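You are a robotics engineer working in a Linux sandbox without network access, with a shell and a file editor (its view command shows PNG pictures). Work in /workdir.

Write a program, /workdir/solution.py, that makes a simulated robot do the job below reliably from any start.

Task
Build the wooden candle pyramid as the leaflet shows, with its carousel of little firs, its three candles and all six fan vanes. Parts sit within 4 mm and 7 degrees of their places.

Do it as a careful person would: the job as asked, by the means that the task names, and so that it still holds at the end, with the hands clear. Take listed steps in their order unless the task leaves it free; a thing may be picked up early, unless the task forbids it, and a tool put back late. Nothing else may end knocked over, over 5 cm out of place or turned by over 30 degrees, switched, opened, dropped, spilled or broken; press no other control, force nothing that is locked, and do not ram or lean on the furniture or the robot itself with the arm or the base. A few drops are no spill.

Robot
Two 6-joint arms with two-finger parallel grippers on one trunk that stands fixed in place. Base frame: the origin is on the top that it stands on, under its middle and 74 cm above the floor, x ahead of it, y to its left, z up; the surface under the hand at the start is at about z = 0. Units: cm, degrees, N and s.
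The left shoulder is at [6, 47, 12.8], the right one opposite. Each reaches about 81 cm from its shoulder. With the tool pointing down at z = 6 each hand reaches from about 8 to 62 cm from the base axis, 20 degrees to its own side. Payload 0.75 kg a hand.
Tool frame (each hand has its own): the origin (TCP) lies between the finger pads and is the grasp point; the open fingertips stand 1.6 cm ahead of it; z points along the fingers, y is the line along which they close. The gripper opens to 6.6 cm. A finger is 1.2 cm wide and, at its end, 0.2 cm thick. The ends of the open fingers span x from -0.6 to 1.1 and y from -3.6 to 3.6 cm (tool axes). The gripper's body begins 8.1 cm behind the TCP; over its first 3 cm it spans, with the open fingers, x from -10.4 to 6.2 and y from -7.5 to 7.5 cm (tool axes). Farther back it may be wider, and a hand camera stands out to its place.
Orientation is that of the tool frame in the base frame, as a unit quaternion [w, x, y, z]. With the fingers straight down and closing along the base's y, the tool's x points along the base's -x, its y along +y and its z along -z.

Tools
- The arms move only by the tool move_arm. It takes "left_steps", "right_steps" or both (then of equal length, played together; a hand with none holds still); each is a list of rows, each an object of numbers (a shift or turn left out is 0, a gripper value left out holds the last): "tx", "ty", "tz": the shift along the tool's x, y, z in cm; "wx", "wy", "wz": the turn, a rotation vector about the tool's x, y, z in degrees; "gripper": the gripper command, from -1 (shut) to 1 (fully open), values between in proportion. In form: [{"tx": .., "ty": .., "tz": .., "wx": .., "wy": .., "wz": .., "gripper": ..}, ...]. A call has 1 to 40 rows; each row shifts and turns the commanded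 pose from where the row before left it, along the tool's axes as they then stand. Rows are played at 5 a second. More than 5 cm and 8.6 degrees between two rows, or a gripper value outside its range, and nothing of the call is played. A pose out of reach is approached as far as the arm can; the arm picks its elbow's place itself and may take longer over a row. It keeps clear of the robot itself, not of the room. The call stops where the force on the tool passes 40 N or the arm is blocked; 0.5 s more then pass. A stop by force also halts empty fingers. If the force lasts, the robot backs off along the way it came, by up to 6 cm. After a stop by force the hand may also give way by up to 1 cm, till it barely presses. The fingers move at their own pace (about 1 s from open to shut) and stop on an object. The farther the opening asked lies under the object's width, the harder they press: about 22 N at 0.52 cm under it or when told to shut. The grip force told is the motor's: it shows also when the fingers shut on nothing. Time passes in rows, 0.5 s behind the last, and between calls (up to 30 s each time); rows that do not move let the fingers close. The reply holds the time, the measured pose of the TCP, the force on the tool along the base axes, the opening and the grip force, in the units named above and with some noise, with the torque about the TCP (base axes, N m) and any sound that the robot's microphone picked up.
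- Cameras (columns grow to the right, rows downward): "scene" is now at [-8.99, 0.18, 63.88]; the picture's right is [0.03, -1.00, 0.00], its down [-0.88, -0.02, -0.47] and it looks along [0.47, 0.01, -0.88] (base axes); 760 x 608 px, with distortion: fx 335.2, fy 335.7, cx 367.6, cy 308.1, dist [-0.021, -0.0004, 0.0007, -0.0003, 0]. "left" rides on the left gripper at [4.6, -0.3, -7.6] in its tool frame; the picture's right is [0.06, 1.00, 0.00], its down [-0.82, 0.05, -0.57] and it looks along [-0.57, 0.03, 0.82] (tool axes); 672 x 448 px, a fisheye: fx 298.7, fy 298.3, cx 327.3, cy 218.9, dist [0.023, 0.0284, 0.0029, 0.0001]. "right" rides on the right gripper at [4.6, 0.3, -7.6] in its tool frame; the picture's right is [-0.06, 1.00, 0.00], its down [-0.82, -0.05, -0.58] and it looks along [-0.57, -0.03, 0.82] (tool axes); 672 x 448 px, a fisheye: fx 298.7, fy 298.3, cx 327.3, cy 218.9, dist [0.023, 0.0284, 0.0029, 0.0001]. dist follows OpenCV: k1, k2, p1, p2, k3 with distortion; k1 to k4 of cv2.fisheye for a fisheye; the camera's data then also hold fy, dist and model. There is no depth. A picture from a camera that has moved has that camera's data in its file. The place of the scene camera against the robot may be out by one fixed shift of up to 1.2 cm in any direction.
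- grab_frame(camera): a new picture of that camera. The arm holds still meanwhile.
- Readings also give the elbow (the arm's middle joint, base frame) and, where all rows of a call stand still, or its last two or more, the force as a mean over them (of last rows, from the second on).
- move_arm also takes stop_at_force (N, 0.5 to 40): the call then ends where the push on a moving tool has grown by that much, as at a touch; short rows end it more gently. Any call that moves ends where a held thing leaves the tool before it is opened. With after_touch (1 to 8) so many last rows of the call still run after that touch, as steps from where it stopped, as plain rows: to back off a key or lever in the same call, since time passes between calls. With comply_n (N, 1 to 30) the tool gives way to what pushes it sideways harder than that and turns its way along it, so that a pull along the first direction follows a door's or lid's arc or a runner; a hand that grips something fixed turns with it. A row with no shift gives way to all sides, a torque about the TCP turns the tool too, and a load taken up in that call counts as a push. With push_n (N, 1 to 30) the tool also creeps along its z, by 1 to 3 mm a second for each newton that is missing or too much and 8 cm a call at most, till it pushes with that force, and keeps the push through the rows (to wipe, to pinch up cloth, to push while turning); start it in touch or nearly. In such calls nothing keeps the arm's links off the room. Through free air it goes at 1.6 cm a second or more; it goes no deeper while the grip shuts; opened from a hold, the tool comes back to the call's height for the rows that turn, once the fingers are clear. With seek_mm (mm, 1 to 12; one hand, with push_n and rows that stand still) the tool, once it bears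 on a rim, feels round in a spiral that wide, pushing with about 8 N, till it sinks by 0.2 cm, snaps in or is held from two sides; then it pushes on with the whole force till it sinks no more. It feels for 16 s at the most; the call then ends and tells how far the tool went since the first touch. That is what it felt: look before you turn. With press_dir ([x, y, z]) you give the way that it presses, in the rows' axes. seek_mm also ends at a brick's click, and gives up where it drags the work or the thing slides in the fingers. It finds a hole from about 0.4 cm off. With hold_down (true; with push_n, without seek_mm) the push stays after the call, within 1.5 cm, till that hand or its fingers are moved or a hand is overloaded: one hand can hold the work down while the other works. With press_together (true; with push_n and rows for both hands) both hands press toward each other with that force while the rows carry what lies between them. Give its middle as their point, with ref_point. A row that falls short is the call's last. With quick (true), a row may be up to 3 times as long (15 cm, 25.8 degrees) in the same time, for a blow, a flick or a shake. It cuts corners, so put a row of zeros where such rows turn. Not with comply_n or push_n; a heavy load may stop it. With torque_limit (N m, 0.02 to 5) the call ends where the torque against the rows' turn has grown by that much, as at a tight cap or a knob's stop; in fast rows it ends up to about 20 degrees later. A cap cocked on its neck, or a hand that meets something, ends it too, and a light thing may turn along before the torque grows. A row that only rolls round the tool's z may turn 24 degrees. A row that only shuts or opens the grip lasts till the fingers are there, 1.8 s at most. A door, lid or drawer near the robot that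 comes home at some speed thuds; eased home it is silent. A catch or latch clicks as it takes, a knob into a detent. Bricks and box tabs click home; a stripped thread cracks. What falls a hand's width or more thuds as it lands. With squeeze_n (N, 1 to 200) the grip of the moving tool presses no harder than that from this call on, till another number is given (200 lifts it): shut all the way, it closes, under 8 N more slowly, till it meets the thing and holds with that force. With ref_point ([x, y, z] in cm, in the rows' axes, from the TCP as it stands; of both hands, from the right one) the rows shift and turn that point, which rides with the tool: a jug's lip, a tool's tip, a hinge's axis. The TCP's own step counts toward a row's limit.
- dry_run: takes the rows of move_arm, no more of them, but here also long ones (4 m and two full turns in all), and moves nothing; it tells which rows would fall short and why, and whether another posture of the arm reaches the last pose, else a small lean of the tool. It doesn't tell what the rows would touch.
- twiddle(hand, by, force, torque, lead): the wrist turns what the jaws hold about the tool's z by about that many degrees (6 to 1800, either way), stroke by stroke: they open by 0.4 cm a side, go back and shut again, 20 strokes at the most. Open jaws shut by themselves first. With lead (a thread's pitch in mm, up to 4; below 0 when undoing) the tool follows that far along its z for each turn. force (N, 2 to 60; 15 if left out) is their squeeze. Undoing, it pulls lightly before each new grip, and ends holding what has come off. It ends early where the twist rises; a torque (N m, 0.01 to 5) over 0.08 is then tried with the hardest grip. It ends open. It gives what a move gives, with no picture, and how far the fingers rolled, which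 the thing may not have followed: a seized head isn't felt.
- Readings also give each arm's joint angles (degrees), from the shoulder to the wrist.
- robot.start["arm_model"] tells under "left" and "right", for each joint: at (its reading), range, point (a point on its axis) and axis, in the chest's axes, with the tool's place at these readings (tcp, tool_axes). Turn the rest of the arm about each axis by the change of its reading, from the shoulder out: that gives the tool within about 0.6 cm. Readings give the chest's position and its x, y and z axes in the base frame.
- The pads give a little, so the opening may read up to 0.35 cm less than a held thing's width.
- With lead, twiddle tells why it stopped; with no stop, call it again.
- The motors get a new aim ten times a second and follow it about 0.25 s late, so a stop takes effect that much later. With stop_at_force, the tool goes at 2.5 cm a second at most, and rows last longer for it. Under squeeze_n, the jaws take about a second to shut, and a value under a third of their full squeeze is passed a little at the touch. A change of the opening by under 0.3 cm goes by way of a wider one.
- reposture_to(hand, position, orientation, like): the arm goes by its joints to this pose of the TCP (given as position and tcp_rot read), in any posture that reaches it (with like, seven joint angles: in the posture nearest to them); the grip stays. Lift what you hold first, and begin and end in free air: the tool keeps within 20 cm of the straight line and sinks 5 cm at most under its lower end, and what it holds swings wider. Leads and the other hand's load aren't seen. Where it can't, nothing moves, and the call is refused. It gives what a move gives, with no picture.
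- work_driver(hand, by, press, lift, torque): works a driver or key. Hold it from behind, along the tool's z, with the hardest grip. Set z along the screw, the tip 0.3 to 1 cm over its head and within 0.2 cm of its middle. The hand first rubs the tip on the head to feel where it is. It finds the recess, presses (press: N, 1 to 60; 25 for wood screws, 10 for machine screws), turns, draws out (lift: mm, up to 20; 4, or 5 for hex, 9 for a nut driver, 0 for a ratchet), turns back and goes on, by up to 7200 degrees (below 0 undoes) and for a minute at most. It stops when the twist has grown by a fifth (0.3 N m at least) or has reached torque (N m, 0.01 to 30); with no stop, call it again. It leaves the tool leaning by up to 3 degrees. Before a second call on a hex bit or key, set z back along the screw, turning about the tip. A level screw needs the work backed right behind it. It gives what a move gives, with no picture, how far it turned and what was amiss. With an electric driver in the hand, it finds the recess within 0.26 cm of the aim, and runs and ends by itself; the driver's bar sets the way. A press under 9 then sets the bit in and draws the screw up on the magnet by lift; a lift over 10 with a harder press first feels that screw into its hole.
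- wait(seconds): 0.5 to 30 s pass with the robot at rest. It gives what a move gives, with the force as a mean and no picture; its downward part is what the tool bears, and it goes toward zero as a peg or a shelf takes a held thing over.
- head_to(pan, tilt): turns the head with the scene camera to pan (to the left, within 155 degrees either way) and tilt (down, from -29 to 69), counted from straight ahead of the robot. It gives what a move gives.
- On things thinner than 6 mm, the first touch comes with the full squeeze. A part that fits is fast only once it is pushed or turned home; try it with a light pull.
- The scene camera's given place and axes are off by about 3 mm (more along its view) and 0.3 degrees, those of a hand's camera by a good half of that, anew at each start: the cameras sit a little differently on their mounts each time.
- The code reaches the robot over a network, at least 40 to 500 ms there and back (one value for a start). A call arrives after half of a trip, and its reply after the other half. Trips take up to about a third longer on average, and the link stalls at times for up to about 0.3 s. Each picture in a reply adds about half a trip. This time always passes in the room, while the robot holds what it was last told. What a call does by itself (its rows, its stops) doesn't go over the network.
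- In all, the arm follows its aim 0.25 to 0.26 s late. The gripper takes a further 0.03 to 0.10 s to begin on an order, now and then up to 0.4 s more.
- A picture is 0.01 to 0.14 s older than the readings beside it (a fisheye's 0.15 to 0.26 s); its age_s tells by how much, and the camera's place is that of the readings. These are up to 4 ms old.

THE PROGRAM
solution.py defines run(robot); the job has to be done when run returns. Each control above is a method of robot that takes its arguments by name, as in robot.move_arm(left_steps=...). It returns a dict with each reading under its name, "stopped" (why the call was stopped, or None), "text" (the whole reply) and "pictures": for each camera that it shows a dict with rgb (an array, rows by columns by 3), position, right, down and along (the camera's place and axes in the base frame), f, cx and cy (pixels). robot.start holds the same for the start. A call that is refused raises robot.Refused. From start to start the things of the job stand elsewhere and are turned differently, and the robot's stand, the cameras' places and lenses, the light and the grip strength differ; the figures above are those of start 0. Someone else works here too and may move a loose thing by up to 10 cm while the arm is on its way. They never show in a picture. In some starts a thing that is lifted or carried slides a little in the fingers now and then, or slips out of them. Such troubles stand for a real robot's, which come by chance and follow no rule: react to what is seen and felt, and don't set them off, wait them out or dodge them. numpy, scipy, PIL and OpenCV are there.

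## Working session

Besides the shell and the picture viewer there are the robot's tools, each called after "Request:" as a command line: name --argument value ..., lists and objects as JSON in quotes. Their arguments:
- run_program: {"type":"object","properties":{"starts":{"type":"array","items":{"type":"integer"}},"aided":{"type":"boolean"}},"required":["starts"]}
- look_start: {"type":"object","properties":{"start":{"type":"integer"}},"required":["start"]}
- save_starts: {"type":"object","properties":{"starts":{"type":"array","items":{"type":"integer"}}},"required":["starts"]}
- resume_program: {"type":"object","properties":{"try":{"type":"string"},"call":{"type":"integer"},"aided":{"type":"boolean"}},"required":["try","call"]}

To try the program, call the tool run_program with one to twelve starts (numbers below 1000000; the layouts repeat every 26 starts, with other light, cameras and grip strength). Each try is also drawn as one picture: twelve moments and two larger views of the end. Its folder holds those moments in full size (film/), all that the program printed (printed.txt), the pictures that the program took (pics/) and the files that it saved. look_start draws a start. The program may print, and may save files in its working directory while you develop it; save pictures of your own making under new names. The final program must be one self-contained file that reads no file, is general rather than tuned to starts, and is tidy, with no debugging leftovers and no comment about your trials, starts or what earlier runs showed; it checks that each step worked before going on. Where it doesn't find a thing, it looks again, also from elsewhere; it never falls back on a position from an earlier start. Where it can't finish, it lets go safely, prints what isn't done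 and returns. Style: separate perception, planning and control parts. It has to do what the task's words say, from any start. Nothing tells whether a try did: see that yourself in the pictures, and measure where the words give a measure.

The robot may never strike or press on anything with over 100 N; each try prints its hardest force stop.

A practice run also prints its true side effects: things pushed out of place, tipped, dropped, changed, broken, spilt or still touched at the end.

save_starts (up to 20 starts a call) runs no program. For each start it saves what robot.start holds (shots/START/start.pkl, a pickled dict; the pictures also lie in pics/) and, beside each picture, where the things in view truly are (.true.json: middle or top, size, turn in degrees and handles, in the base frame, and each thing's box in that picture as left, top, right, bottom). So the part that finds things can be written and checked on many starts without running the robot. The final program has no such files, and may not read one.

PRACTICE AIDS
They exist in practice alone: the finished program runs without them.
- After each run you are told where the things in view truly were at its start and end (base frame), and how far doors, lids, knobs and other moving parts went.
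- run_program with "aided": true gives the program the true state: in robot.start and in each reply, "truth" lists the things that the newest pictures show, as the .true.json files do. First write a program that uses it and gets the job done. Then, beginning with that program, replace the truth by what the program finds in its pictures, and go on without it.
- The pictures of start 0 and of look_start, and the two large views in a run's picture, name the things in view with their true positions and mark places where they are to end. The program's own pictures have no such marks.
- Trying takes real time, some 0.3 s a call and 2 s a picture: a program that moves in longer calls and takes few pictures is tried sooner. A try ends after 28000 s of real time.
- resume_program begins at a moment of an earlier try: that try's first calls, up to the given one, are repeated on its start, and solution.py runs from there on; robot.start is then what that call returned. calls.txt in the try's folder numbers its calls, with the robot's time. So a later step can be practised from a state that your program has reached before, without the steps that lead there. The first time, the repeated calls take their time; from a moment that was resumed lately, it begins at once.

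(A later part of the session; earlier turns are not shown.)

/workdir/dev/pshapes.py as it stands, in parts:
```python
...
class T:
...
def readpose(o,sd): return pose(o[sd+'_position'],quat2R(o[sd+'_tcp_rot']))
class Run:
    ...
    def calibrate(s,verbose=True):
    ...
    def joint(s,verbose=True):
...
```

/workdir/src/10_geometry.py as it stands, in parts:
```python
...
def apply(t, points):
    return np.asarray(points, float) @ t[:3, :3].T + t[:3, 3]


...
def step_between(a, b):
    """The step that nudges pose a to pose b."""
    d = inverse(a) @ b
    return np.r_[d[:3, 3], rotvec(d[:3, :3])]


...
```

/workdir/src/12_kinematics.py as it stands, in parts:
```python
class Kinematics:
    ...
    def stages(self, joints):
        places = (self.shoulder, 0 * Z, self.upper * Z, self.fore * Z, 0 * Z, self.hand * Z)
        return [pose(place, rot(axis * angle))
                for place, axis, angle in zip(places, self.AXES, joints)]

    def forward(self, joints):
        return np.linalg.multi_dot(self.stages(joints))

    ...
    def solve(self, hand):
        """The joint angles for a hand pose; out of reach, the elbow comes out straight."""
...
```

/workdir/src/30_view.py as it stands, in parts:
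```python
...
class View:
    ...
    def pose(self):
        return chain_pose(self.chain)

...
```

```bash
cd /workdir/dev && cat > t7.py <<'EOF'
from pshapes import *
import ex_lib as E
def frames(k,q):
    out=[]; t=np.eye(4)
    for s in k.stages(q): t=t@s; out.append(t)
    return out
def grav(k,q):
    F=frames(k,q); ms=[(.8,apply(F[1],[-3,0,20]),1),(.79,apply(F[2],[0,0,10.6]),2),(.73,apply(F[3],[0,0,-3]),3),(.5,apply(F[4],[0,0,6]),4),(.6,apply(F[5],[-2.4,0,-9]),5)]
    return np.array([sum(np.cross(c-F[j][:3,3],[0,0,-9.81*m])@(F[j][:3,:3]@k.AXES[j]) for m,c,i in ms if i>=j)/100 for j in range(6)])
def jac(k,q):
    H=k.forward(q); return np.array([step_between(H,k.forward(q+.01*e))/.01 for e in np.eye(6)]).T
for p in ['006_start0','006_start2','006_start4']:
    r=Run(p); r.calibrate(False); bs=r.joint(False)
    last={}; prev={}; dirs={}
    for e in r.log:
        if e['kind']=='move':
            k=r.kin[e['side']]; last[e['side']]=k.solve(pose(e['cp'],e['cR']))-k.solve(readpose(e['o'],e['side']))
        if e['kind']=='pic' and e['side']=='left': dirs[e['tag']]=last['left']
    k=r.kin['left']; A=[];b=[]
    for v in bs:
        if v.sd!='left': continue
        v.sl.info=np.eye(6)*.1; info=fit([(v,r.B)],[v.sl],(2,2)); s=step_between(np.eye(4),v.sl.pose)
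        if v.tag[0]=='h': print(p,v.tag,s,dirs[v.tag],np.sqrt(np.diag(np.linalg.inv(info))))
        Wt=np.linalg.cholesky(np.linalg.inv(np.linalg.inv(info)+np.diag([.015]*3+[.04]*3)**2)).T
        J=jac(k,v.q); A.append(Wt@np.c_[J,np.eye(6),J*grav(k,v.q),J*dirs[v.tag],J*np.tanh(grav(k,v.q)/.03)]); b.append(Wt@s)
    A=np.vstack(A); b=np.concatenate(b)
    for nm,cols in [('o',range(12)),('og',range(18)),('ogh',range(24)),('ogb',[*range(18),*range(24,30)])]:
        a=A[:,cols]; H=a.T@a+np.eye(a.shape[1])*.5; x=np.linalg.solve(H,a.T@b); print('  ',nm,'chi %.2f'%np.sqrt(np.mean((a@x-b)**2)),x[12:],'±',np.sqrt(np.diag(np.linalg.inv(H)))[12:])
EOF
export OMP_NUM_THREADS=1; python3 t7.py
```

```text
006_start0 h5 [-0.   -0.05 -0.03  0.05 -0.1  -0.04] [ 0.27  0.31  0.47 -0.04 -0.21  0.57] [0.02 0.03 0.01 0.09 0.06 0.04]
006_start0 h9 [-0.   -0.01  0.01  0.05 -0.1  -0.02] [ 0.05  0.44  0.29  0.07 -0.38 -0.17] [0.02 0.02 0.01 0.09 0.06 0.04]
006_start0 h15 [-0.02 -0.01 -0.    0.14 -0.01 -0.07] [-0.25 -0.39 -0.41 -0.1  -0.54 -0.46] [0.02 0.03 0.01 0.09 0.06 0.04]
006_start0 h17 [-0.02 -0.03 -0.02  0.1  -0.08 -0.02] [-0.22 -0.57 -0.46 -0.35 -0.22 -0.07] [0.02 0.03 0.01 0.1  0.06 0.04]
006_start0 h21 [-0.   -0.   -0.02  0.01 -0.04 -0.04] [-0.18 -0.65 -0.31 -0.36 -0.42 -0.27] [0.02 0.03 0.01 0.1  0.07 0.04]
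   o chi 1.26 [] ± []
   og chi 1.12 [ 0.    0.01  0.04  0.21 -0.01 -0.55] ± [1.41 0.   0.05 0.04 0.06 0.59]
   ogh chi 1.07 [ 0.    0.01  0.02  0.19 -0.02 -0.69 -0.01 -0.02  0.03  0.07  0.07 -0.01] ± [1.41 0.   0.05 0.05 0.06 0.6  0.03 0.01 0.01 0.04 0.03 0.04]
   ogb chi 1.06 [ 0.    0.   -0.03  0.04 -0.07  0.05  0.    0.04  0.03  0.06  0.03 -0.03] ± [1.41 0.   0.05 0.07 0.07 1.34 1.41 1.   1.01 0.02 0.02 0.06]
006_start2 h5 [ 0.02 -0.09  0.09 -0.15 -0.19  0.07] [ 0.51  0.45  0.11 -0.75  0.1   0.95] [0.02 0.03 0.01 0.09 0.06 0.04]
006_start2 h9 [ 0.03 -0.08  0.09 -0.12 -0.09  0.04] [ 0.46  0.44  0.07 -0.67  0.15  0.82] [0.02 0.03 0.01 0.09 0.06 0.04]
006_start2 h15 [ 0.1   0.03  0.13 -0.24 -0.    0.25] [-0.07 -0.44 -0.74 -0.66 -0.06 -0.  ] [0.02 0.02 0.01 0.09 0.06 0.04]
006_start2 h17 [ 0.08  0.01  0.11 -0.07 -0.06  0.27] [-0.08 -0.55 -0.71 -0.99 -0.03  0.03] [0.02 0.03 0.01 0.1  0.06 0.04]
006_start2 h21 [ 0.08 -0.07  0.11 -0.15 -0.07  0.01] [-0.03 -0.68 -0.68 -1.04 -0.09  0.24] [0.02 0.03 0.01 0.09 0.06 0.04]
   o chi 3.93 [] ± []
   og chi 3.73 [ 0.   -0.02  0.04 -0.41 -0.16 -3.76] ± [1.41 0.   0.04 0.05 0.06 0.64]
   ogh chi 3.23 [ 0.   -0.04 -0.02 -0.23 -0.26 -1.41  0.03 -0.05 -0.22 -0.3  -0.25 -0.37] ± [1.41 0.   0.05 0.06 0.07 0.68 0.02 0.02 0.02 0.05 0.05 0.04]
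   ogb chi 3.71 [ 0.   -0.02  0.02 -0.45  0.02 -0.24  0.    0.16 -0.03  0.02 -0.08 -0.17] ± [1.41 0.   0.05 0.06 0.08 1.38 1.41 1.   1.01 0.02 0.02 0.06]
006_start4 h5 [ 0.03 -0.05 -0.03 -0.03 -0.03  0.1 ] [ 0.4   0.16  0.17 -0.39  0.02  0.46] [0.02 0.02 0.01 0.07 0.07 0.04]
006_start4 h9 [ 0.06 -0.05  0.   -0.08  0.03  0.  ] [ 0.18  0.24  0.26 -0.34 -0.08  0.19] [0.02 0.02 0.02 0.07 0.07 0.04]
006_start4 h15 [ 0.01 -0.03 -0.01 -0.1  -0.1  -0.  ] [-0.24 -0.63 -0.41 -0.59 -0.45 -0.05] [0.02 0.02 0.01 0.07 0.07 0.04]
006_start4 h17 [ 0.03 -0.02 -0.   -0.08 -0.05 -0.  ] [-0.2  -0.5  -0.66 -0.82 -0.23 -0.14] [0.02 0.02 0.01 0.07 0.07 0.05]
006_start4 h21 [ 0.   -0.04  0.01 -0.12 -0.06  0.07] [-0.16 -0.38 -0.61 -0.24 -0.37 -0.14] [0.02 0.02 0.01 0.07 0.07 0.05]
   o chi 1.61 [] ± []
   og chi 1.24 [ 0.    0.01 -0.11  0.22 -0.14 -0.1 ] ± [1.41 0.   0.05 0.06 0.06 0.62]
   ogh chi 1.08 [ 0.    0.01 -0.11  0.16 -0.06  0.36 -0.01 -0.    0.01  0.15  0.09  0.09] ± [1.41 0.   0.05 0.06 0.06 0.65 0.03 0.01 0.01 0.03 0.03 0.04]
   ogb chi 1.23 [ 0.    0.01 -0.12  0.25 -0.18 -0.01  0.    0.06  0.29 -0.    0.03 -0.01] ± [1.41 0.   0.05 0.08 0.07 1.35 1.41 1.   1.01 0.02 0.02 0.06]
```

```bash
cd /workdir; ls; ls src dev runs; wc -l src/* dev/*.py
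```

```text
dev
pics
runs
shots
solution.py
src
start0
dev:
ex1.py
ex2.py
ex3.py
ex4.py
ex_lib.py
load.py
pshapes.py
t1.py
t2.py
t3.py
t4.py
t4b.py
t5.py
t6.py
t7.py
util.py

runs:
002_start1
004_start0
005_start24
006_start0
006_start2
006_start4
007_start23
007_start24

src:
00_head.py
10_geometry.py
12_kinematics.py
15_paint.py
20_shape.py
30_view.py
   10 src/00_head.py
  100 src/10_geometry.py
   64 src/12_kinematics.py
   44 src/15_paint.py
  142 src/20_shape.py
  237 src/30_view.py
   23 dev/ex1.py
   38 dev/ex2.py
   29 dev/ex3.py
   62 dev/ex4.py
   52 dev/ex_lib.py
   23 dev/load.py
   96 dev/pshapes.py
   13 dev/t1.py
   26 dev/t2.py
   24 dev/t3.py
   22 dev/t4.py
   20 dev/t4b.py
   31 dev/t5.py
    6 dev/t6.py
   28 dev/t7.py
   48 dev/util.py
 1138 total
```

```bash
cd /workdir; cat src/00_head.py src/10_geometry.py src/12_kinematics.py src/15_paint.py
```

```text
"""Builds the wooden candle pyramid with two arms, in the order of its leaflet."""

from itertools import combinations, product

import cv2
import numpy as np
from scipy.linalg import block_diag
from scipy.ndimage import maximum_filter1d
from scipy.spatial import ConvexHull
from scipy.spatial.transform import Rotation
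# ======================================================================================
# Geometry: poses are 4 x 4 matrices, lengths are in cm and angles in degrees
# ======================================================================================

X, Y, Z = np.eye(3)
RAD = np.pi / 180


def unit(v):
    v = np.asarray(v, float)
    return v / np.maximum(np.linalg.norm(v, axis=-1, keepdims=True), 1e-12)


def rot(vector):
    """The rotation matrix of a rotation vector."""
    return cv2.Rodrigues(np.asarray(vector, float) * RAD)[0]


def rotvec(matrix):
    return Rotation.from_matrix(matrix).as_rotvec() / RAD


def pose(place=(0, 0, 0), axes=None):
    result = np.eye(4)
    result[:3, 3] = place
    if axes is not None:
        result[:3, :3] = axes
    return result


def turn(vector):
    return pose(axes=rot(vector))


def inverse(t):
    return pose(-t[:3, :3].T @ t[:3, 3], t[:3, :3].T)


def apply(t, points):
    return np.asarray(points, float) @ t[:3, :3].T + t[:3, 3]


def shifted(t, shift):
    """The pose moved along the outer frame's axes."""
    return pose(t[:3, 3] + shift, t[:3, :3])


def nudged(t, step):
    """The pose after a step (shift, rotation vector) given in its own axes."""
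    return t @ pose(step[:3], rot(step[3:]))


def step_between(a, b):
    """The step that nudges pose a to pose b."""
    d = inverse(a) @ b
    return np.r_[d[:3, 3], rotvec(d[:3, :3])]


def angle_between(a, b):
    return np.arccos(np.clip(unit(a) @ unit(b), -1, 1)) / RAD


def swing(a, b):
    """The smallest rotation that takes direction a to direction b."""
    return rot(unit(np.cross(a, b)) * angle_between(a, b))


def heading(v):
    return np.arctan2(v[1], v[0]) / RAD


def wrap(angle, period=360):
    return (angle + period / 2) % period - period / 2


def polar(radius, angle, z=0.0):
    return np.array([radius * np.cos(angle * RAD), radius * np.sin(angle * RAD), z])


class Link:
    """An uncertain relative pose. Chains of links place the cameras and the things."""

    def __init__(self, value, spread=None):
        self.pose = self.mean = value
        self.info = None
        if spread is not None:
            self.expect(value, spread)

    def expect(self, value, spread):
        """Start from this pose, believed to within spread (six sigmas or a covariance)."""
        spread = np.asarray(spread, float)
        self.pose = self.mean = value
        self.info = np.diag(spread ** -2.0) if spread.ndim == 1 else np.linalg.inv(spread)


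def chain_pose(chain):
    result = np.eye(4)
    for link in chain:
        result = result @ link.pose
    return result
class Kinematics:
    """The joints of one arm, with the offsets by which their readings are out.

    Joint angles here are: azimuth, upper arm from upright, elbow bend, forearm roll,
    wrist bend, hand roll. "Read" poses are what the motors tell; "true" poses are
    where the hand really is.
    """

    AXES = (Z, Y, Y, Z, Y, Z)
    OFFSET_SPREAD = (1.0, 1.0, 1.5, 3.0, 3.0, 3.0)
    LOWEST = np.array([-170, -60, 12, -110, 14, -168])
    HIGHEST = np.array([170, 76, 152, 110, 121, 168])

    def __init__(self, model, chest):
        points = np.array(model['point'], float)
        self.shoulder = np.asarray(chest, float) + points[1]
        self.upper = np.linalg.norm(points[3] - points[1])
        self.fore = np.linalg.norm(points[5] - points[3])
        self.hand = np.linalg.norm(model['tcp'] - points[5])
        self.offsets = [Link(np.eye(4), np.r_[[0.005] * 3, 0.01 + spread * axis])
                        for axis, spread in zip(self.AXES, self.OFFSET_SPREAD)]
        self.bias = np.zeros(6)

    def adopt_offsets(self):
        """Take over the fitted offsets for the conversions between read and true."""
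        self.bias = np.array([rotvec(link.pose[:3, :3]) @ axis
                              for link, axis in zip(self.offsets, self.AXES)])
        for link, axis, angle in zip(self.offsets, self.AXES, self.bias):
            link.pose = turn(axis * angle)

    def stages(self, joints):
        places = (self.shoulder, 0 * Z, self.upper * Z, self.fore * Z, 0 * Z, self.hand * Z)
        return [pose(place, rot(axis * angle))
                for place, axis, angle in zip(places, self.AXES, joints)]

    def forward(self, joints):
        return np.linalg.multi_dot(self.stages(joints))

    def chain(self, joints):
        """Links from the room to the true hand at these joint readings."""
        return [link for stage, offset in zip(self.stages(joints), self.offsets)
                for link in (Link(stage), offset)]

    def solve(self, hand):
        """The joint angles for a hand pose; out of reach, the elbow comes out straight."""
        wrist = hand[:3, 3] - self.hand * hand[:3, 2] - self.shoulder
        span = np.linalg.norm(wrist)
        lean = np.arccos(wrist[2] / span) / RAD
        first, second = (np.arccos(min((a * a + span * span - b * b) / (2 * a * span), 1)) / RAD
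                         for a, b in ((self.upper, self.fore), (self.fore, self.upper)))
        rest = (rot(heading(wrist) * Z) @ rot((lean + second) * Y)).T @ hand[:3, :3]
        return np.array([heading(wrist), lean - first, first + second, heading(rest[:, 2]),
                         np.arccos(min(rest[2, 2], 1)) / RAD, heading((-rest[2, 0], rest[2, 1]))])

    def true_pose(self, read):
        return self.forward(self.solve(read) + self.bias)

    def read_pose(self, true):
        return self.forward(self.solve(true) - self.bias)

    def slack(self, true):
        """By how many degrees the joints stay inside their limits at a true pose."""
        joints = self.solve(true) - self.bias
        return min((joints - self.LOWEST).min(), (self.HIGHEST - joints).min())
# ======================================================================================
# Perception 0: materials
# ======================================================================================

HOLE, WALNUT, BRASS, BEECH, GREEN, NAVY, RED, WHITE, BLACK = range(9)

# Ranges of log(red / green), log(blue / green) and log(brightness), relative to white.
PAINTS = np.array([
    [(-9, 9), (-9, 9), (-9, -1.0)],
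    [(0.17, 0.55), (-0.45, -0.05), (-2.6, -0.5)],
    [(0.03, 0.35), (-1.60, -0.30), (-2.4, 0.4)],
    [(0.06, 0.35), (-0.60, -0.15), (-1.5, 0.4)],
    [(-0.80, -0.18), (-0.60, -0.10), (-2.8, -0.7)],
    [(-0.15, 0.12), (0.28, 0.80), (-2.6, -0.9)],
    [(0.45, 2.00), (-0.20, 0.25), (-2.4, -0.2)],
    [(-0.07, 0.09), (-0.17, 0.06), (-1.0, 0.5)],
    [(-0.13, 0.10), (-0.10, 0.20), (-4.0, -1.2)],
])


def colour_features(colours):
    """The three features of PAINTS for colours that are relative to white."""
    logs = np.log(colours + 0.04)
    return np.stack([logs[..., 0] - logs[..., 1], logs[..., 2] - logs[..., 1],
                     np.log(colours.mean(-1) + 0.04)], axis=-1)


def paint_match(colours, paints):
    """From 0 to 1: how well colours (relative to white) suit these materials."""
    features, limits = colour_features(colours), PAINTS[paints]
    excess = np.maximum(np.maximum(limits[..., 0] - features, features - limits[..., 1]), 0)
    return np.exp(-0.5 * ((excess / (0.04, 0.05, 0.2)) ** 2).sum(-1))


def white_of(rgb):
    """The colour that white things have in a picture."""
    pixels = rgb[::4, ::4].reshape(-1, 3).astype(np.float32)
    dimmest = pixels.min(1)
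    bright = np.median(pixels[dimmest >= np.percentile(dimmest, 94)], axis=0)
    tint = np.log((pixels + 1) / (pixels[:, 1:2] + 1))
    neutral = ((pixels.max(1) < 250) & (dimmest > 0.6 * bright.min())
               & (np.abs(tint - (0.05, 0, -0.12)) < (0.12, 1, 0.11)).all(1))
    cast = np.median(tint[neutral], axis=0) if neutral.sum() > 150 else np.array([0.05, 0, -0.12])
    return (max(bright[1], 165) * np.exp(cast)).astype(np.float32)
```

```bash
cd /workdir; cat src/20_shape.py src/30_view.py
```

```text
# ======================================================================================
# Perception 1: shapes that can be projected into a picture
# ======================================================================================

SAMPLE_PITCH = 0.12
PLANES_PER_SOLID = 14


class Shape:
    """A rigid model: convex solids that hide things and edges that show in pictures."""

    def __init__(self):
        self.solids = []        # plane equations, inside where normal . x + offset < 0
        self.corners = []       # the corner points of each solid
        self.paints = []        # the material of each solid
        self.cones = []         # turned faces, whose outline depends on the viewpoint
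        self.rows = []          # fixed edge samples: point, tangent, two normals, paint

    def _solid(self, corners, paint):
        hull = ConvexHull(corners)
        planes = hull.equations[np.unique(hull.equations.round(4) + 0.0, axis=0,
                                          return_index=True)[1]]
        self.solids.append(np.resize(planes, (PLANES_PER_SOLID, 4)))
        self.corners.append(np.asarray(corners, float))
        self.paints.append(paint)
        return planes

    def line(self, a, b, normal_a, normal_b, paint):
        a, b = np.asarray(a, float), np.asarray(b, float)
        length = np.linalg.norm(b - a)
        count = int(np.clip(length / SAMPLE_PITCH, 2, 40))
        for s in (np.arange(count) + 0.5) / count:
            self.rows.append([*(a + s * (b - a)), *((b - a) / count), *normal_a, *normal_b, paint])

    def circle(self, centre, radius, normal_a, normal_b, paint):
        """A level circle; the normals beside it are given as (outward, upward)."""
        count = int(np.clip(2 * np.pi * radius / SAMPLE_PITCH, 20, 120))
        for angle in np.arange(count) * 360 / count:
            out = polar(1, angle)
            self.rows.append([*(centre + radius * out),
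                              *polar(2 * np.pi * radius / count, angle + 90),
                              *(normal_a[0] * out + normal_a[1] * Z),
                              *(normal_b[0] * out + normal_b[1] * Z), paint])

    def block(self, corners, paint, edges=True):
        """A convex solid with flat faces."""
        corners = np.asarray(corners, float)
        planes = self._solid(corners, paint)
        touches = np.abs(corners @ planes[:, :3].T + planes[:, 3]) < 1e-3
        for i, j in combinations(range(len(planes)) if edges else (), 2):
            ends = corners[touches[:, i] & touches[:, j]]
            if len(ends) == 2:
                self.line(*ends, planes[i, :3], planes[j, :3], paint)

    def box(self, xs, ys, zs, paint, at=np.eye(4), edges=True):
        self.block(apply(at, list(product(xs, ys, zs))), paint, edges)

    def lathe(self, profile, paint, at=np.zeros(3)):
        """A turned body; the profile lists (radius, height) from the bottom up."""
        profile = [(0, profile[0][1]), *profile, (0, profile[-1][1])]
        faces = list(zip(profile, profile[1:]))
        normals = [unit([z1 - z0, r0 - r1]) for (r0, z0), (r1, z1) in faces]
        for (r0, z0), (r1, z1) in faces:
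            if z1 > z0:
                self.cones.append((at, r0, z0, r1, z1, paint))
                self._solid([at + polar(r, a, z) for r, z in ((r0, z0), (r1, z1))
                             for a in range(0, 360, 30)], paint)
        for (radius, z), below, above in zip(profile[1:], normals, normals[1:]):
            if radius > 0.1:
                self.circle(at + z * Z, radius, below, above, paint)

    def hole(self, centre, radius):
        self.circle(np.asarray(centre, float), radius, (0, 1), (0, 1), HOLE)

    def slot(self, xs, ys, z, at=np.eye(4)):
        ring = apply(at, [(xs[i], ys[j], z) for i, j in ((0, 0), (1, 0), (1, 1), (0, 1))])
        for a, b in zip(ring, np.roll(ring, -1, axis=0)):
            self.line(a, b, Z, Z, HOLE)

    def done(self):
        self.rows = np.array(self.rows, float).reshape(-1, 13)
        self.solids = np.array(self.solids)
        self.middles = np.array([(c.min(0) + c.max(0)) / 2 for c in self.corners])
        self.radii = np.array([np.linalg.norm(c - m, axis=1).max()
                               for c, m in zip(self.corners, self.middles)])
        return self

    def edges_from(self, eye):
        """Edge samples that face the eye: points, tangents, outward directions, paints.

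        The outward direction is zero on creases, which have the thing on both sides.
        """
        points, tangents, a, b = (self.rows[:, i:i + 3] for i in (0, 3, 6, 9))
        paints = self.rows[:, 12].astype(int)
        rays = unit(eye - points)
        facing_a, facing_b = (rays * a).sum(1), (rays * b).sum(1)
        front, back = np.maximum(facing_a, facing_b), np.minimum(facing_a, facing_b)
        outline = (front > 0) & (back <= 0)
        crease = (back > 0.2) & ((a * b).sum(1) < 0.6)
        mark = (paints == HOLE) & (front > 0.2)
        outward = (a + b) * outline[:, None] + np.cross(tangents, a) * mark[:, None]
        keep = outline | crease | mark
        found = [(points[keep], tangents[keep], outward[keep], paints[keep])]
        for at, r0, z0, r1, z1, paint in self.cones:
            slope, rel = (r1 - r0) / (z1 - z0), eye - at
            cosine = (r0 + slope * (rel[2] - z0)) / max(np.hypot(rel[0], rel[1]), 1e-9)
            if abs(cosine) < 1:
                count = int(np.clip((z1 - z0) / SAMPLE_PITCH, 2, 80))
                s = (np.arange(count)[:, None] + 0.5) / count
                for sign in (-1, 1):
                    out = polar(1, heading(rel) + sign * np.arccos(cosine) / RAD)
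                    along = (r1 - r0) * out + (z1 - z0) * Z
                    found.append((at + r0 * out + z0 * Z + s * along,
                                  np.tile(along / count, (count, 1)),
                                  np.tile(out - slope * Z, (count, 1)), np.full(count, paint)))
        return [np.concatenate(column) for column in zip(*found)]

    def hides(self, eye, points, grow=0.0):
        """Which points are hidden from the eye by this shape, grown by a margin."""
        rays = points - eye
        to_middle = self.middles - eye
        along = np.clip(rays @ to_middle.T / (rays ** 2).sum(1)[:, None], 0, 1)
        miss = np.linalg.norm(along[..., None] * rays[:, None] - to_middle, axis=2)
        ray, solid = np.nonzero(miss < self.radii + 2 * max(grow, 0))
        planes = self.solids[solid]
        start = planes[..., :3] @ eye + planes[..., 3] - grow
        rate = np.einsum('npk,nk->np', planes[..., :3], rays[ray])
        crossing = -start / np.where(np.abs(rate) < 1e-9, 1e-9, rate)
        enters = np.where(rate < 0, crossing, 0).max(1, initial=0)
        leaves = np.where(rate >= 0, crossing, 1).min(1, initial=1)
        hidden = np.zeros(len(points), bool)
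        hidden[ray[enters < leaves]] = True
        return hidden

    def distance(self, points):
        """A lower bound of each point's distance from the shape (negative inside)."""
        rough = np.linalg.norm(points[:, None] - self.middles, axis=2) - self.radii
        point, solid = np.nonzero(rough < 4)
        planes = self.solids[solid]
        fine = (np.einsum('npk,nk->np', planes[..., :3], points[point]) + planes[..., 3]).max(1)
        rough[point, solid] = np.maximum(rough[point, solid], fine)
        return rough.min(1)
# ======================================================================================
# Perception 3: pictures, and fitting shapes to their edges
# ======================================================================================

EDGE_NOISE = 0.7        # px, of one edge sample
EDGE_SPACING = 3.0      # px between the samples along an edge


class View:
    """One picture with its lens, the chain that places it, and the things that it may show."""

    def __init__(self, picture, chain):
        self.rgb = np.asarray(picture['rgb'])
        self.smooth = cv2.GaussianBlur(self.rgb.astype(np.float32), (0, 0), 0.6)
        self.white = white_of(self.rgb)
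        self.focal = np.array([picture['f'], picture.get('fy', picture['f'])], float)
        self.centre = np.array([picture['cx'], picture['cy']], float)
        self.dist = np.asarray(picture.get('dist', np.zeros(5)), float)
        self.fisheye = picture.get('model') == 'fisheye'
        self.size = np.array(self.rgb.shape[1::-1])
        self.chain = chain
        self.things = {}        # thing -> (shape, chain) at the time of the picture

    @property
    def pose(self):
        return chain_pose(self.chain)

    def lens(self, local):
        """Pixels of points that are given in the camera's axes."""
        k = self.dist
        if self.fisheye:
            radius = np.maximum(np.hypot(local[:, 0], local[:, 1]), 1e-9)
            theta = np.arctan2(radius, local[:, 2])
            t = theta ** 2
            bent = theta * (1 + t * (k[0] + t * (k[1] + t * (k[2] + t * k[3]))))
            return local[:, :2] * (bent / radius)[:, None] * self.focal + self.centre
        a, b = np.clip(local[:, :2] / np.maximum(local[:, 2:], 1e-3), -2.5, 2.5).T
        t = a * a + b * b
        gain = 1 + t * (k[0] + t * (k[1] + t * k[4]))
        flat = np.c_[a * gain + 2 * k[2] * a * b + k[3] * (t + 2 * a * a),
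                     b * gain + k[2] * (t + 2 * b * b) + 2 * k[3] * a * b]
        return flat * self.focal + self.centre

    def project(self, points):
        return self.lens(apply(inverse(self.pose), np.atleast_2d(points)))

    def rays(self, pixels):
        """The directions in the room along which these pixels look."""
        pixels = np.atleast_2d(np.asarray(pixels, float))
        flat = (pixels - self.centre) / self.focal
        for _ in range(8):
            if self.fisheye:
                theta = np.linalg.norm(flat, axis=1, keepdims=True)
                local = np.c_[flat * np.sinc(theta / np.pi), np.cos(theta)]
            else:
                local = np.c_[flat, np.ones(len(flat))]
            flat = flat + 0.85 * (pixels - self.lens(local)) / self.focal
        return unit(local) @ self.pose[:3, :3].T

    def on_level(self, pixels, z):
        """Where these pixels' rays meet the level plane at height z."""
        eye, rays = self.pose[:3, 3], self.rays(pixels)
        return eye + rays * ((z - eye[2]) / np.minimum(rays[:, 2:], -1e-3))

    def inside(self, pixels, border=4):
        within = ((pixels > border) & (pixels < self.size - 1 - border)).all(1)
        if self.fisheye:
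            within &= np.linalg.norm(pixels - self.centre, axis=1) < 0.5 * self.size[0] - border
        return within

    def colours(self, pixels):
        """Colours at an array (rows, columns, 2) of pixel positions."""
        return cv2.remap(self.smooth, pixels.astype(np.float32), None, cv2.INTER_LINEAR,
                         borderMode=cv2.BORDER_REPLICATE)

    def unhidden(self, points, owner=None):
        """Which points in the room lie in the picture with nothing known before them."""
        eye = self.pose[:3, 3]
        seen = self.inside(self.project(points))
        for thing, (shape, chain) in self.things.items():
            if seen.any():
                back = inverse(chain_pose(chain))
                grow = -0.01 if thing is owner else thing.halo
                seen[seen] = ~shape.hides(apply(back, eye), apply(back, points[seen]), grow)
        return seen


class Outline:
    """The edges of one thing as one view should show them."""

    def __init__(self, view, thing):
        self.view, self.thing = view, thing
        shape, self.chain = view.things[thing]
        place, camera = chain_pose(self.chain), view.pose
        points, tangents, outward, paints = shape.edges_from(apply(inverse(place), camera[:3, 3]))
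        points = apply(place, points)
        local = apply(inverse(camera), points)
        pixels = view.lens(local)
        slopes = np.stack([(view.lens(local + 0.01 * axis) - pixels) / 0.01
                           for axis in camera[:3, :3]], axis=2)
        along = np.einsum('nij,nj->ni', slopes, tangents @ place[:3, :3].T)
        share = np.minimum(np.linalg.norm(along, axis=1) / EDGE_SPACING, 1)
        keep = np.diff(np.floor(np.cumsum(share)), prepend=0) > 0
        keep[keep] = view.unhidden(points[keep], thing)
        normals = unit(along[keep] @ [[0, 1], [-1, 0]])
        slopes, outward = slopes[keep], outward[keep] @ place[:3, :3].T
        normals[np.einsum('ni,nij,nj->n', normals, slopes, outward) < 0] *= -1
        self.points, self.pixels, self.normals = points[keep], pixels[keep], normals
        self.paints, self.crease = paints[keep], ~outward.any(1)
        self.slopes = np.einsum('ni,nij->nj', normals, slopes)

    def __len__(self):
        return len(self.points)

    def evidence(self, reach, shift=(0, 0)):
        """Offsets along the normals, with the contrast and an edge's likelihood at each."""
        offsets = np.arange(-reach - 2, reach + 2.1, 0.5)
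        spots = self.pixels[:, None] + shift + offsets[:, None] * self.normals[:, None]
        aside = (self.normals @ [[0, 1], [-1, 0]])[:, None]
        strip = sum(self.view.colours(spots + s * aside) for s in (-1, 0, 1)) / 3
        inner, outer = strip[:, :-8], strip[:, 8:]
        change = strip[:, 5:-3] - strip[:, 3:-5]
        contrast = np.linalg.norm(change, axis=2)
        relative = contrast / (strip[:, 4:-4].mean(2) + 40)
        likely = relative ** 2 / (relative ** 2 + 0.045 ** 2)
        hole = self.paints == HOLE
        likely[hole] *= change[hole].sum(2) > 0
        own = paint_match(inner / self.view.white, self.paints[:, None])
        other = paint_match(outer / self.view.white, self.paints[:, None])
        fits = np.where(self.crease[:, None], 0.7 * np.minimum(own, other), own * (1 - 0.3 * other))
        likely[~hole] *= 0.15 + 0.85 * fits[~hole]
        return offsets[4:-4], contrast, likely

    def candidates(self, reach):
        """For each sample, the offsets of the edges near it and their likelihoods."""
        offsets, contrast, likely = self.evidence(reach + 0.5)
        before, here, after = contrast[:, :-2], contrast[:, 1:-1], contrast[:, 2:]
        peak = (here >= before) & (here > after)
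        strongest = maximum_filter1d(here, 11, axis=1)
        fine = 0.25 * (before - after) / np.minimum(before - 2 * here + after, -1e-6)
        return (offsets[1:-1] + np.where(peak, fine, 0),
                likely[:, 1:-1] * peak * np.sqrt(here / (strongest + 1e-6)))

    def jacobian(self, links):
        """How each sample moves along its normal when the free links are nudged."""
        result = np.zeros((len(self), 6 * len(links)))
        for chain, sign in ((self.chain, 1), (self.view.chain, -1)):
            frame = np.eye(4)
            for link in chain:
                frame = frame @ link.pose
                if link in links:
                    i = 6 * links.index(link)
                    lever = np.cross(self.points - frame[:3, 3], self.slopes) * RAD
                    result[:, i:i + 3] += sign * self.slopes @ frame[:3, :3]
                    result[:, i + 3:i + 6] += sign * lever @ frame[:3, :3]
        return result

    def support(self):
        """From 0 to 1: how well the picture bears out the outline where it is now."""
        if len(self) < 6:
            return 0.0
        offsets, likely = self.candidates(2)
        best = (likely * np.exp(-0.5 * (offsets / 1.0) ** 2)).max(1)
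        return float(np.average(best, weights=np.where(self.crease, 0.2, 1)))


def fit(sights, links, reaches=(6, 3, 2)):
    """Adjust the links till the outlines of the sights (view, thing) lie on edges.

    Returns the information matrix of the result, priors included.
    """
    prior = block_diag(*[link.info for link in links])
    info = prior
    for reach in reaches:
        outlines = [o for o in (Outline(*sight) for sight in sights) if len(o)]
        if not outlines:
            break
        offsets, likely = map(np.vstack, zip(*[o.candidates(reach) for o in outlines]))
        jacobian = np.vstack([o.jacobian(links) for o in outlines])
        strain = np.concatenate([step_between(link.mean, link.pose) for link in links])
        step = np.zeros(len(strain))
        for width in np.geomspace(0.6 * reach, max(0.2 * reach, 0.6), 8):
            misses = offsets - (jacobian @ step)[:, None]
            votes = likely * np.exp(-0.5 * (misses / width) ** 2)
            total = votes.sum(1) + 1e-9
            weighted = jacobian.T * (total / (total + 0.15) / max(EDGE_NOISE, 0.5 * width) ** 2)
            info = prior + weighted @ jacobian
            pull = weighted @ ((votes * offsets).sum(1) / total)
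            step = np.linalg.solve(info, pull - prior @ strain)
        for link, own in zip(links, step.reshape(-1, 6)):
            link.pose = nudged(link.pose, own)
    return info


def slide_search(sights, reach):
    """The shift in the picture, of up to reach px, that lays these outlines best on edges."""
    outlines = [Outline(*sight) for sight in sights]
    view = sights[0][0]
    pixels, normals, paints = (np.concatenate([getattr(o, name)[~o.crease] for o in outlines])
                               for name in ('pixels', 'normals', 'paints'))
    if len(pixels) < 8:
        return np.zeros(2), 0.0
    few = slice(None, None, len(pixels) // 150 + 1)
    pixels, normals, paints = pixels[few, None], normals[few, None], paints[few, None]

    def scores(shifts, gap):
        inner = view.colours(pixels + shifts - gap * normals)
        outer = view.colours(pixels + shifts + gap * normals)
        relative = np.linalg.norm(outer - inner, axis=2) / ((inner + outer).mean(2) / 2 + 40)
        edge = relative ** 2 / (relative ** 2 + 0.12 ** 2)
        own = paint_match(inner / view.white, paints)
        other = paint_match(outer / view.white, paints)
        fits = np.where(paints == HOLE, (outer - inner).sum(2) > 0, own * (1 - 0.3 * other))
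        return (edge * (0.15 + 0.85 * fits)).mean(0)

    best = np.zeros(2)
    for span, pitch in ((reach, max(2.0, reach / 12)), (max(2.0, reach / 12), 1.0)):
        steps = np.arange(-np.ceil(span / pitch), np.ceil(span / pitch) + 1) * pitch
        shifts = best + np.array(list(product(steps, steps)))
        score = scores(shifts, max(1.3, 0.8 * pitch))
        best = shifts[np.argmax(score * (1 - 0.1 * (shifts ** 2).sum(1) / reach ** 2))]
    return best, float(score.max())


def capture(sights, links, reach):
    """Bring outlines that are up to reach px off near enough to their edges for a fit."""
    shift, score = slide_search(sights, reach)
    if score > 0:
        outlines = [Outline(*sight) for sight in sights]
        jacobian = np.vstack([o.jacobian(links) for o in outlines])
        wanted = np.concatenate([o.normals @ shift for o in outlines])
        weight = 10 / len(wanted)
        prior = block_diag(*[link.info for link in links])
        step = np.linalg.solve(prior + weight * jacobian.T @ jacobian, weight * jacobian.T @ wanted)
        for link, own in zip(links, step.reshape(-1, 6)):
            link.pose = nudged(link.pose, own)
    return score
```

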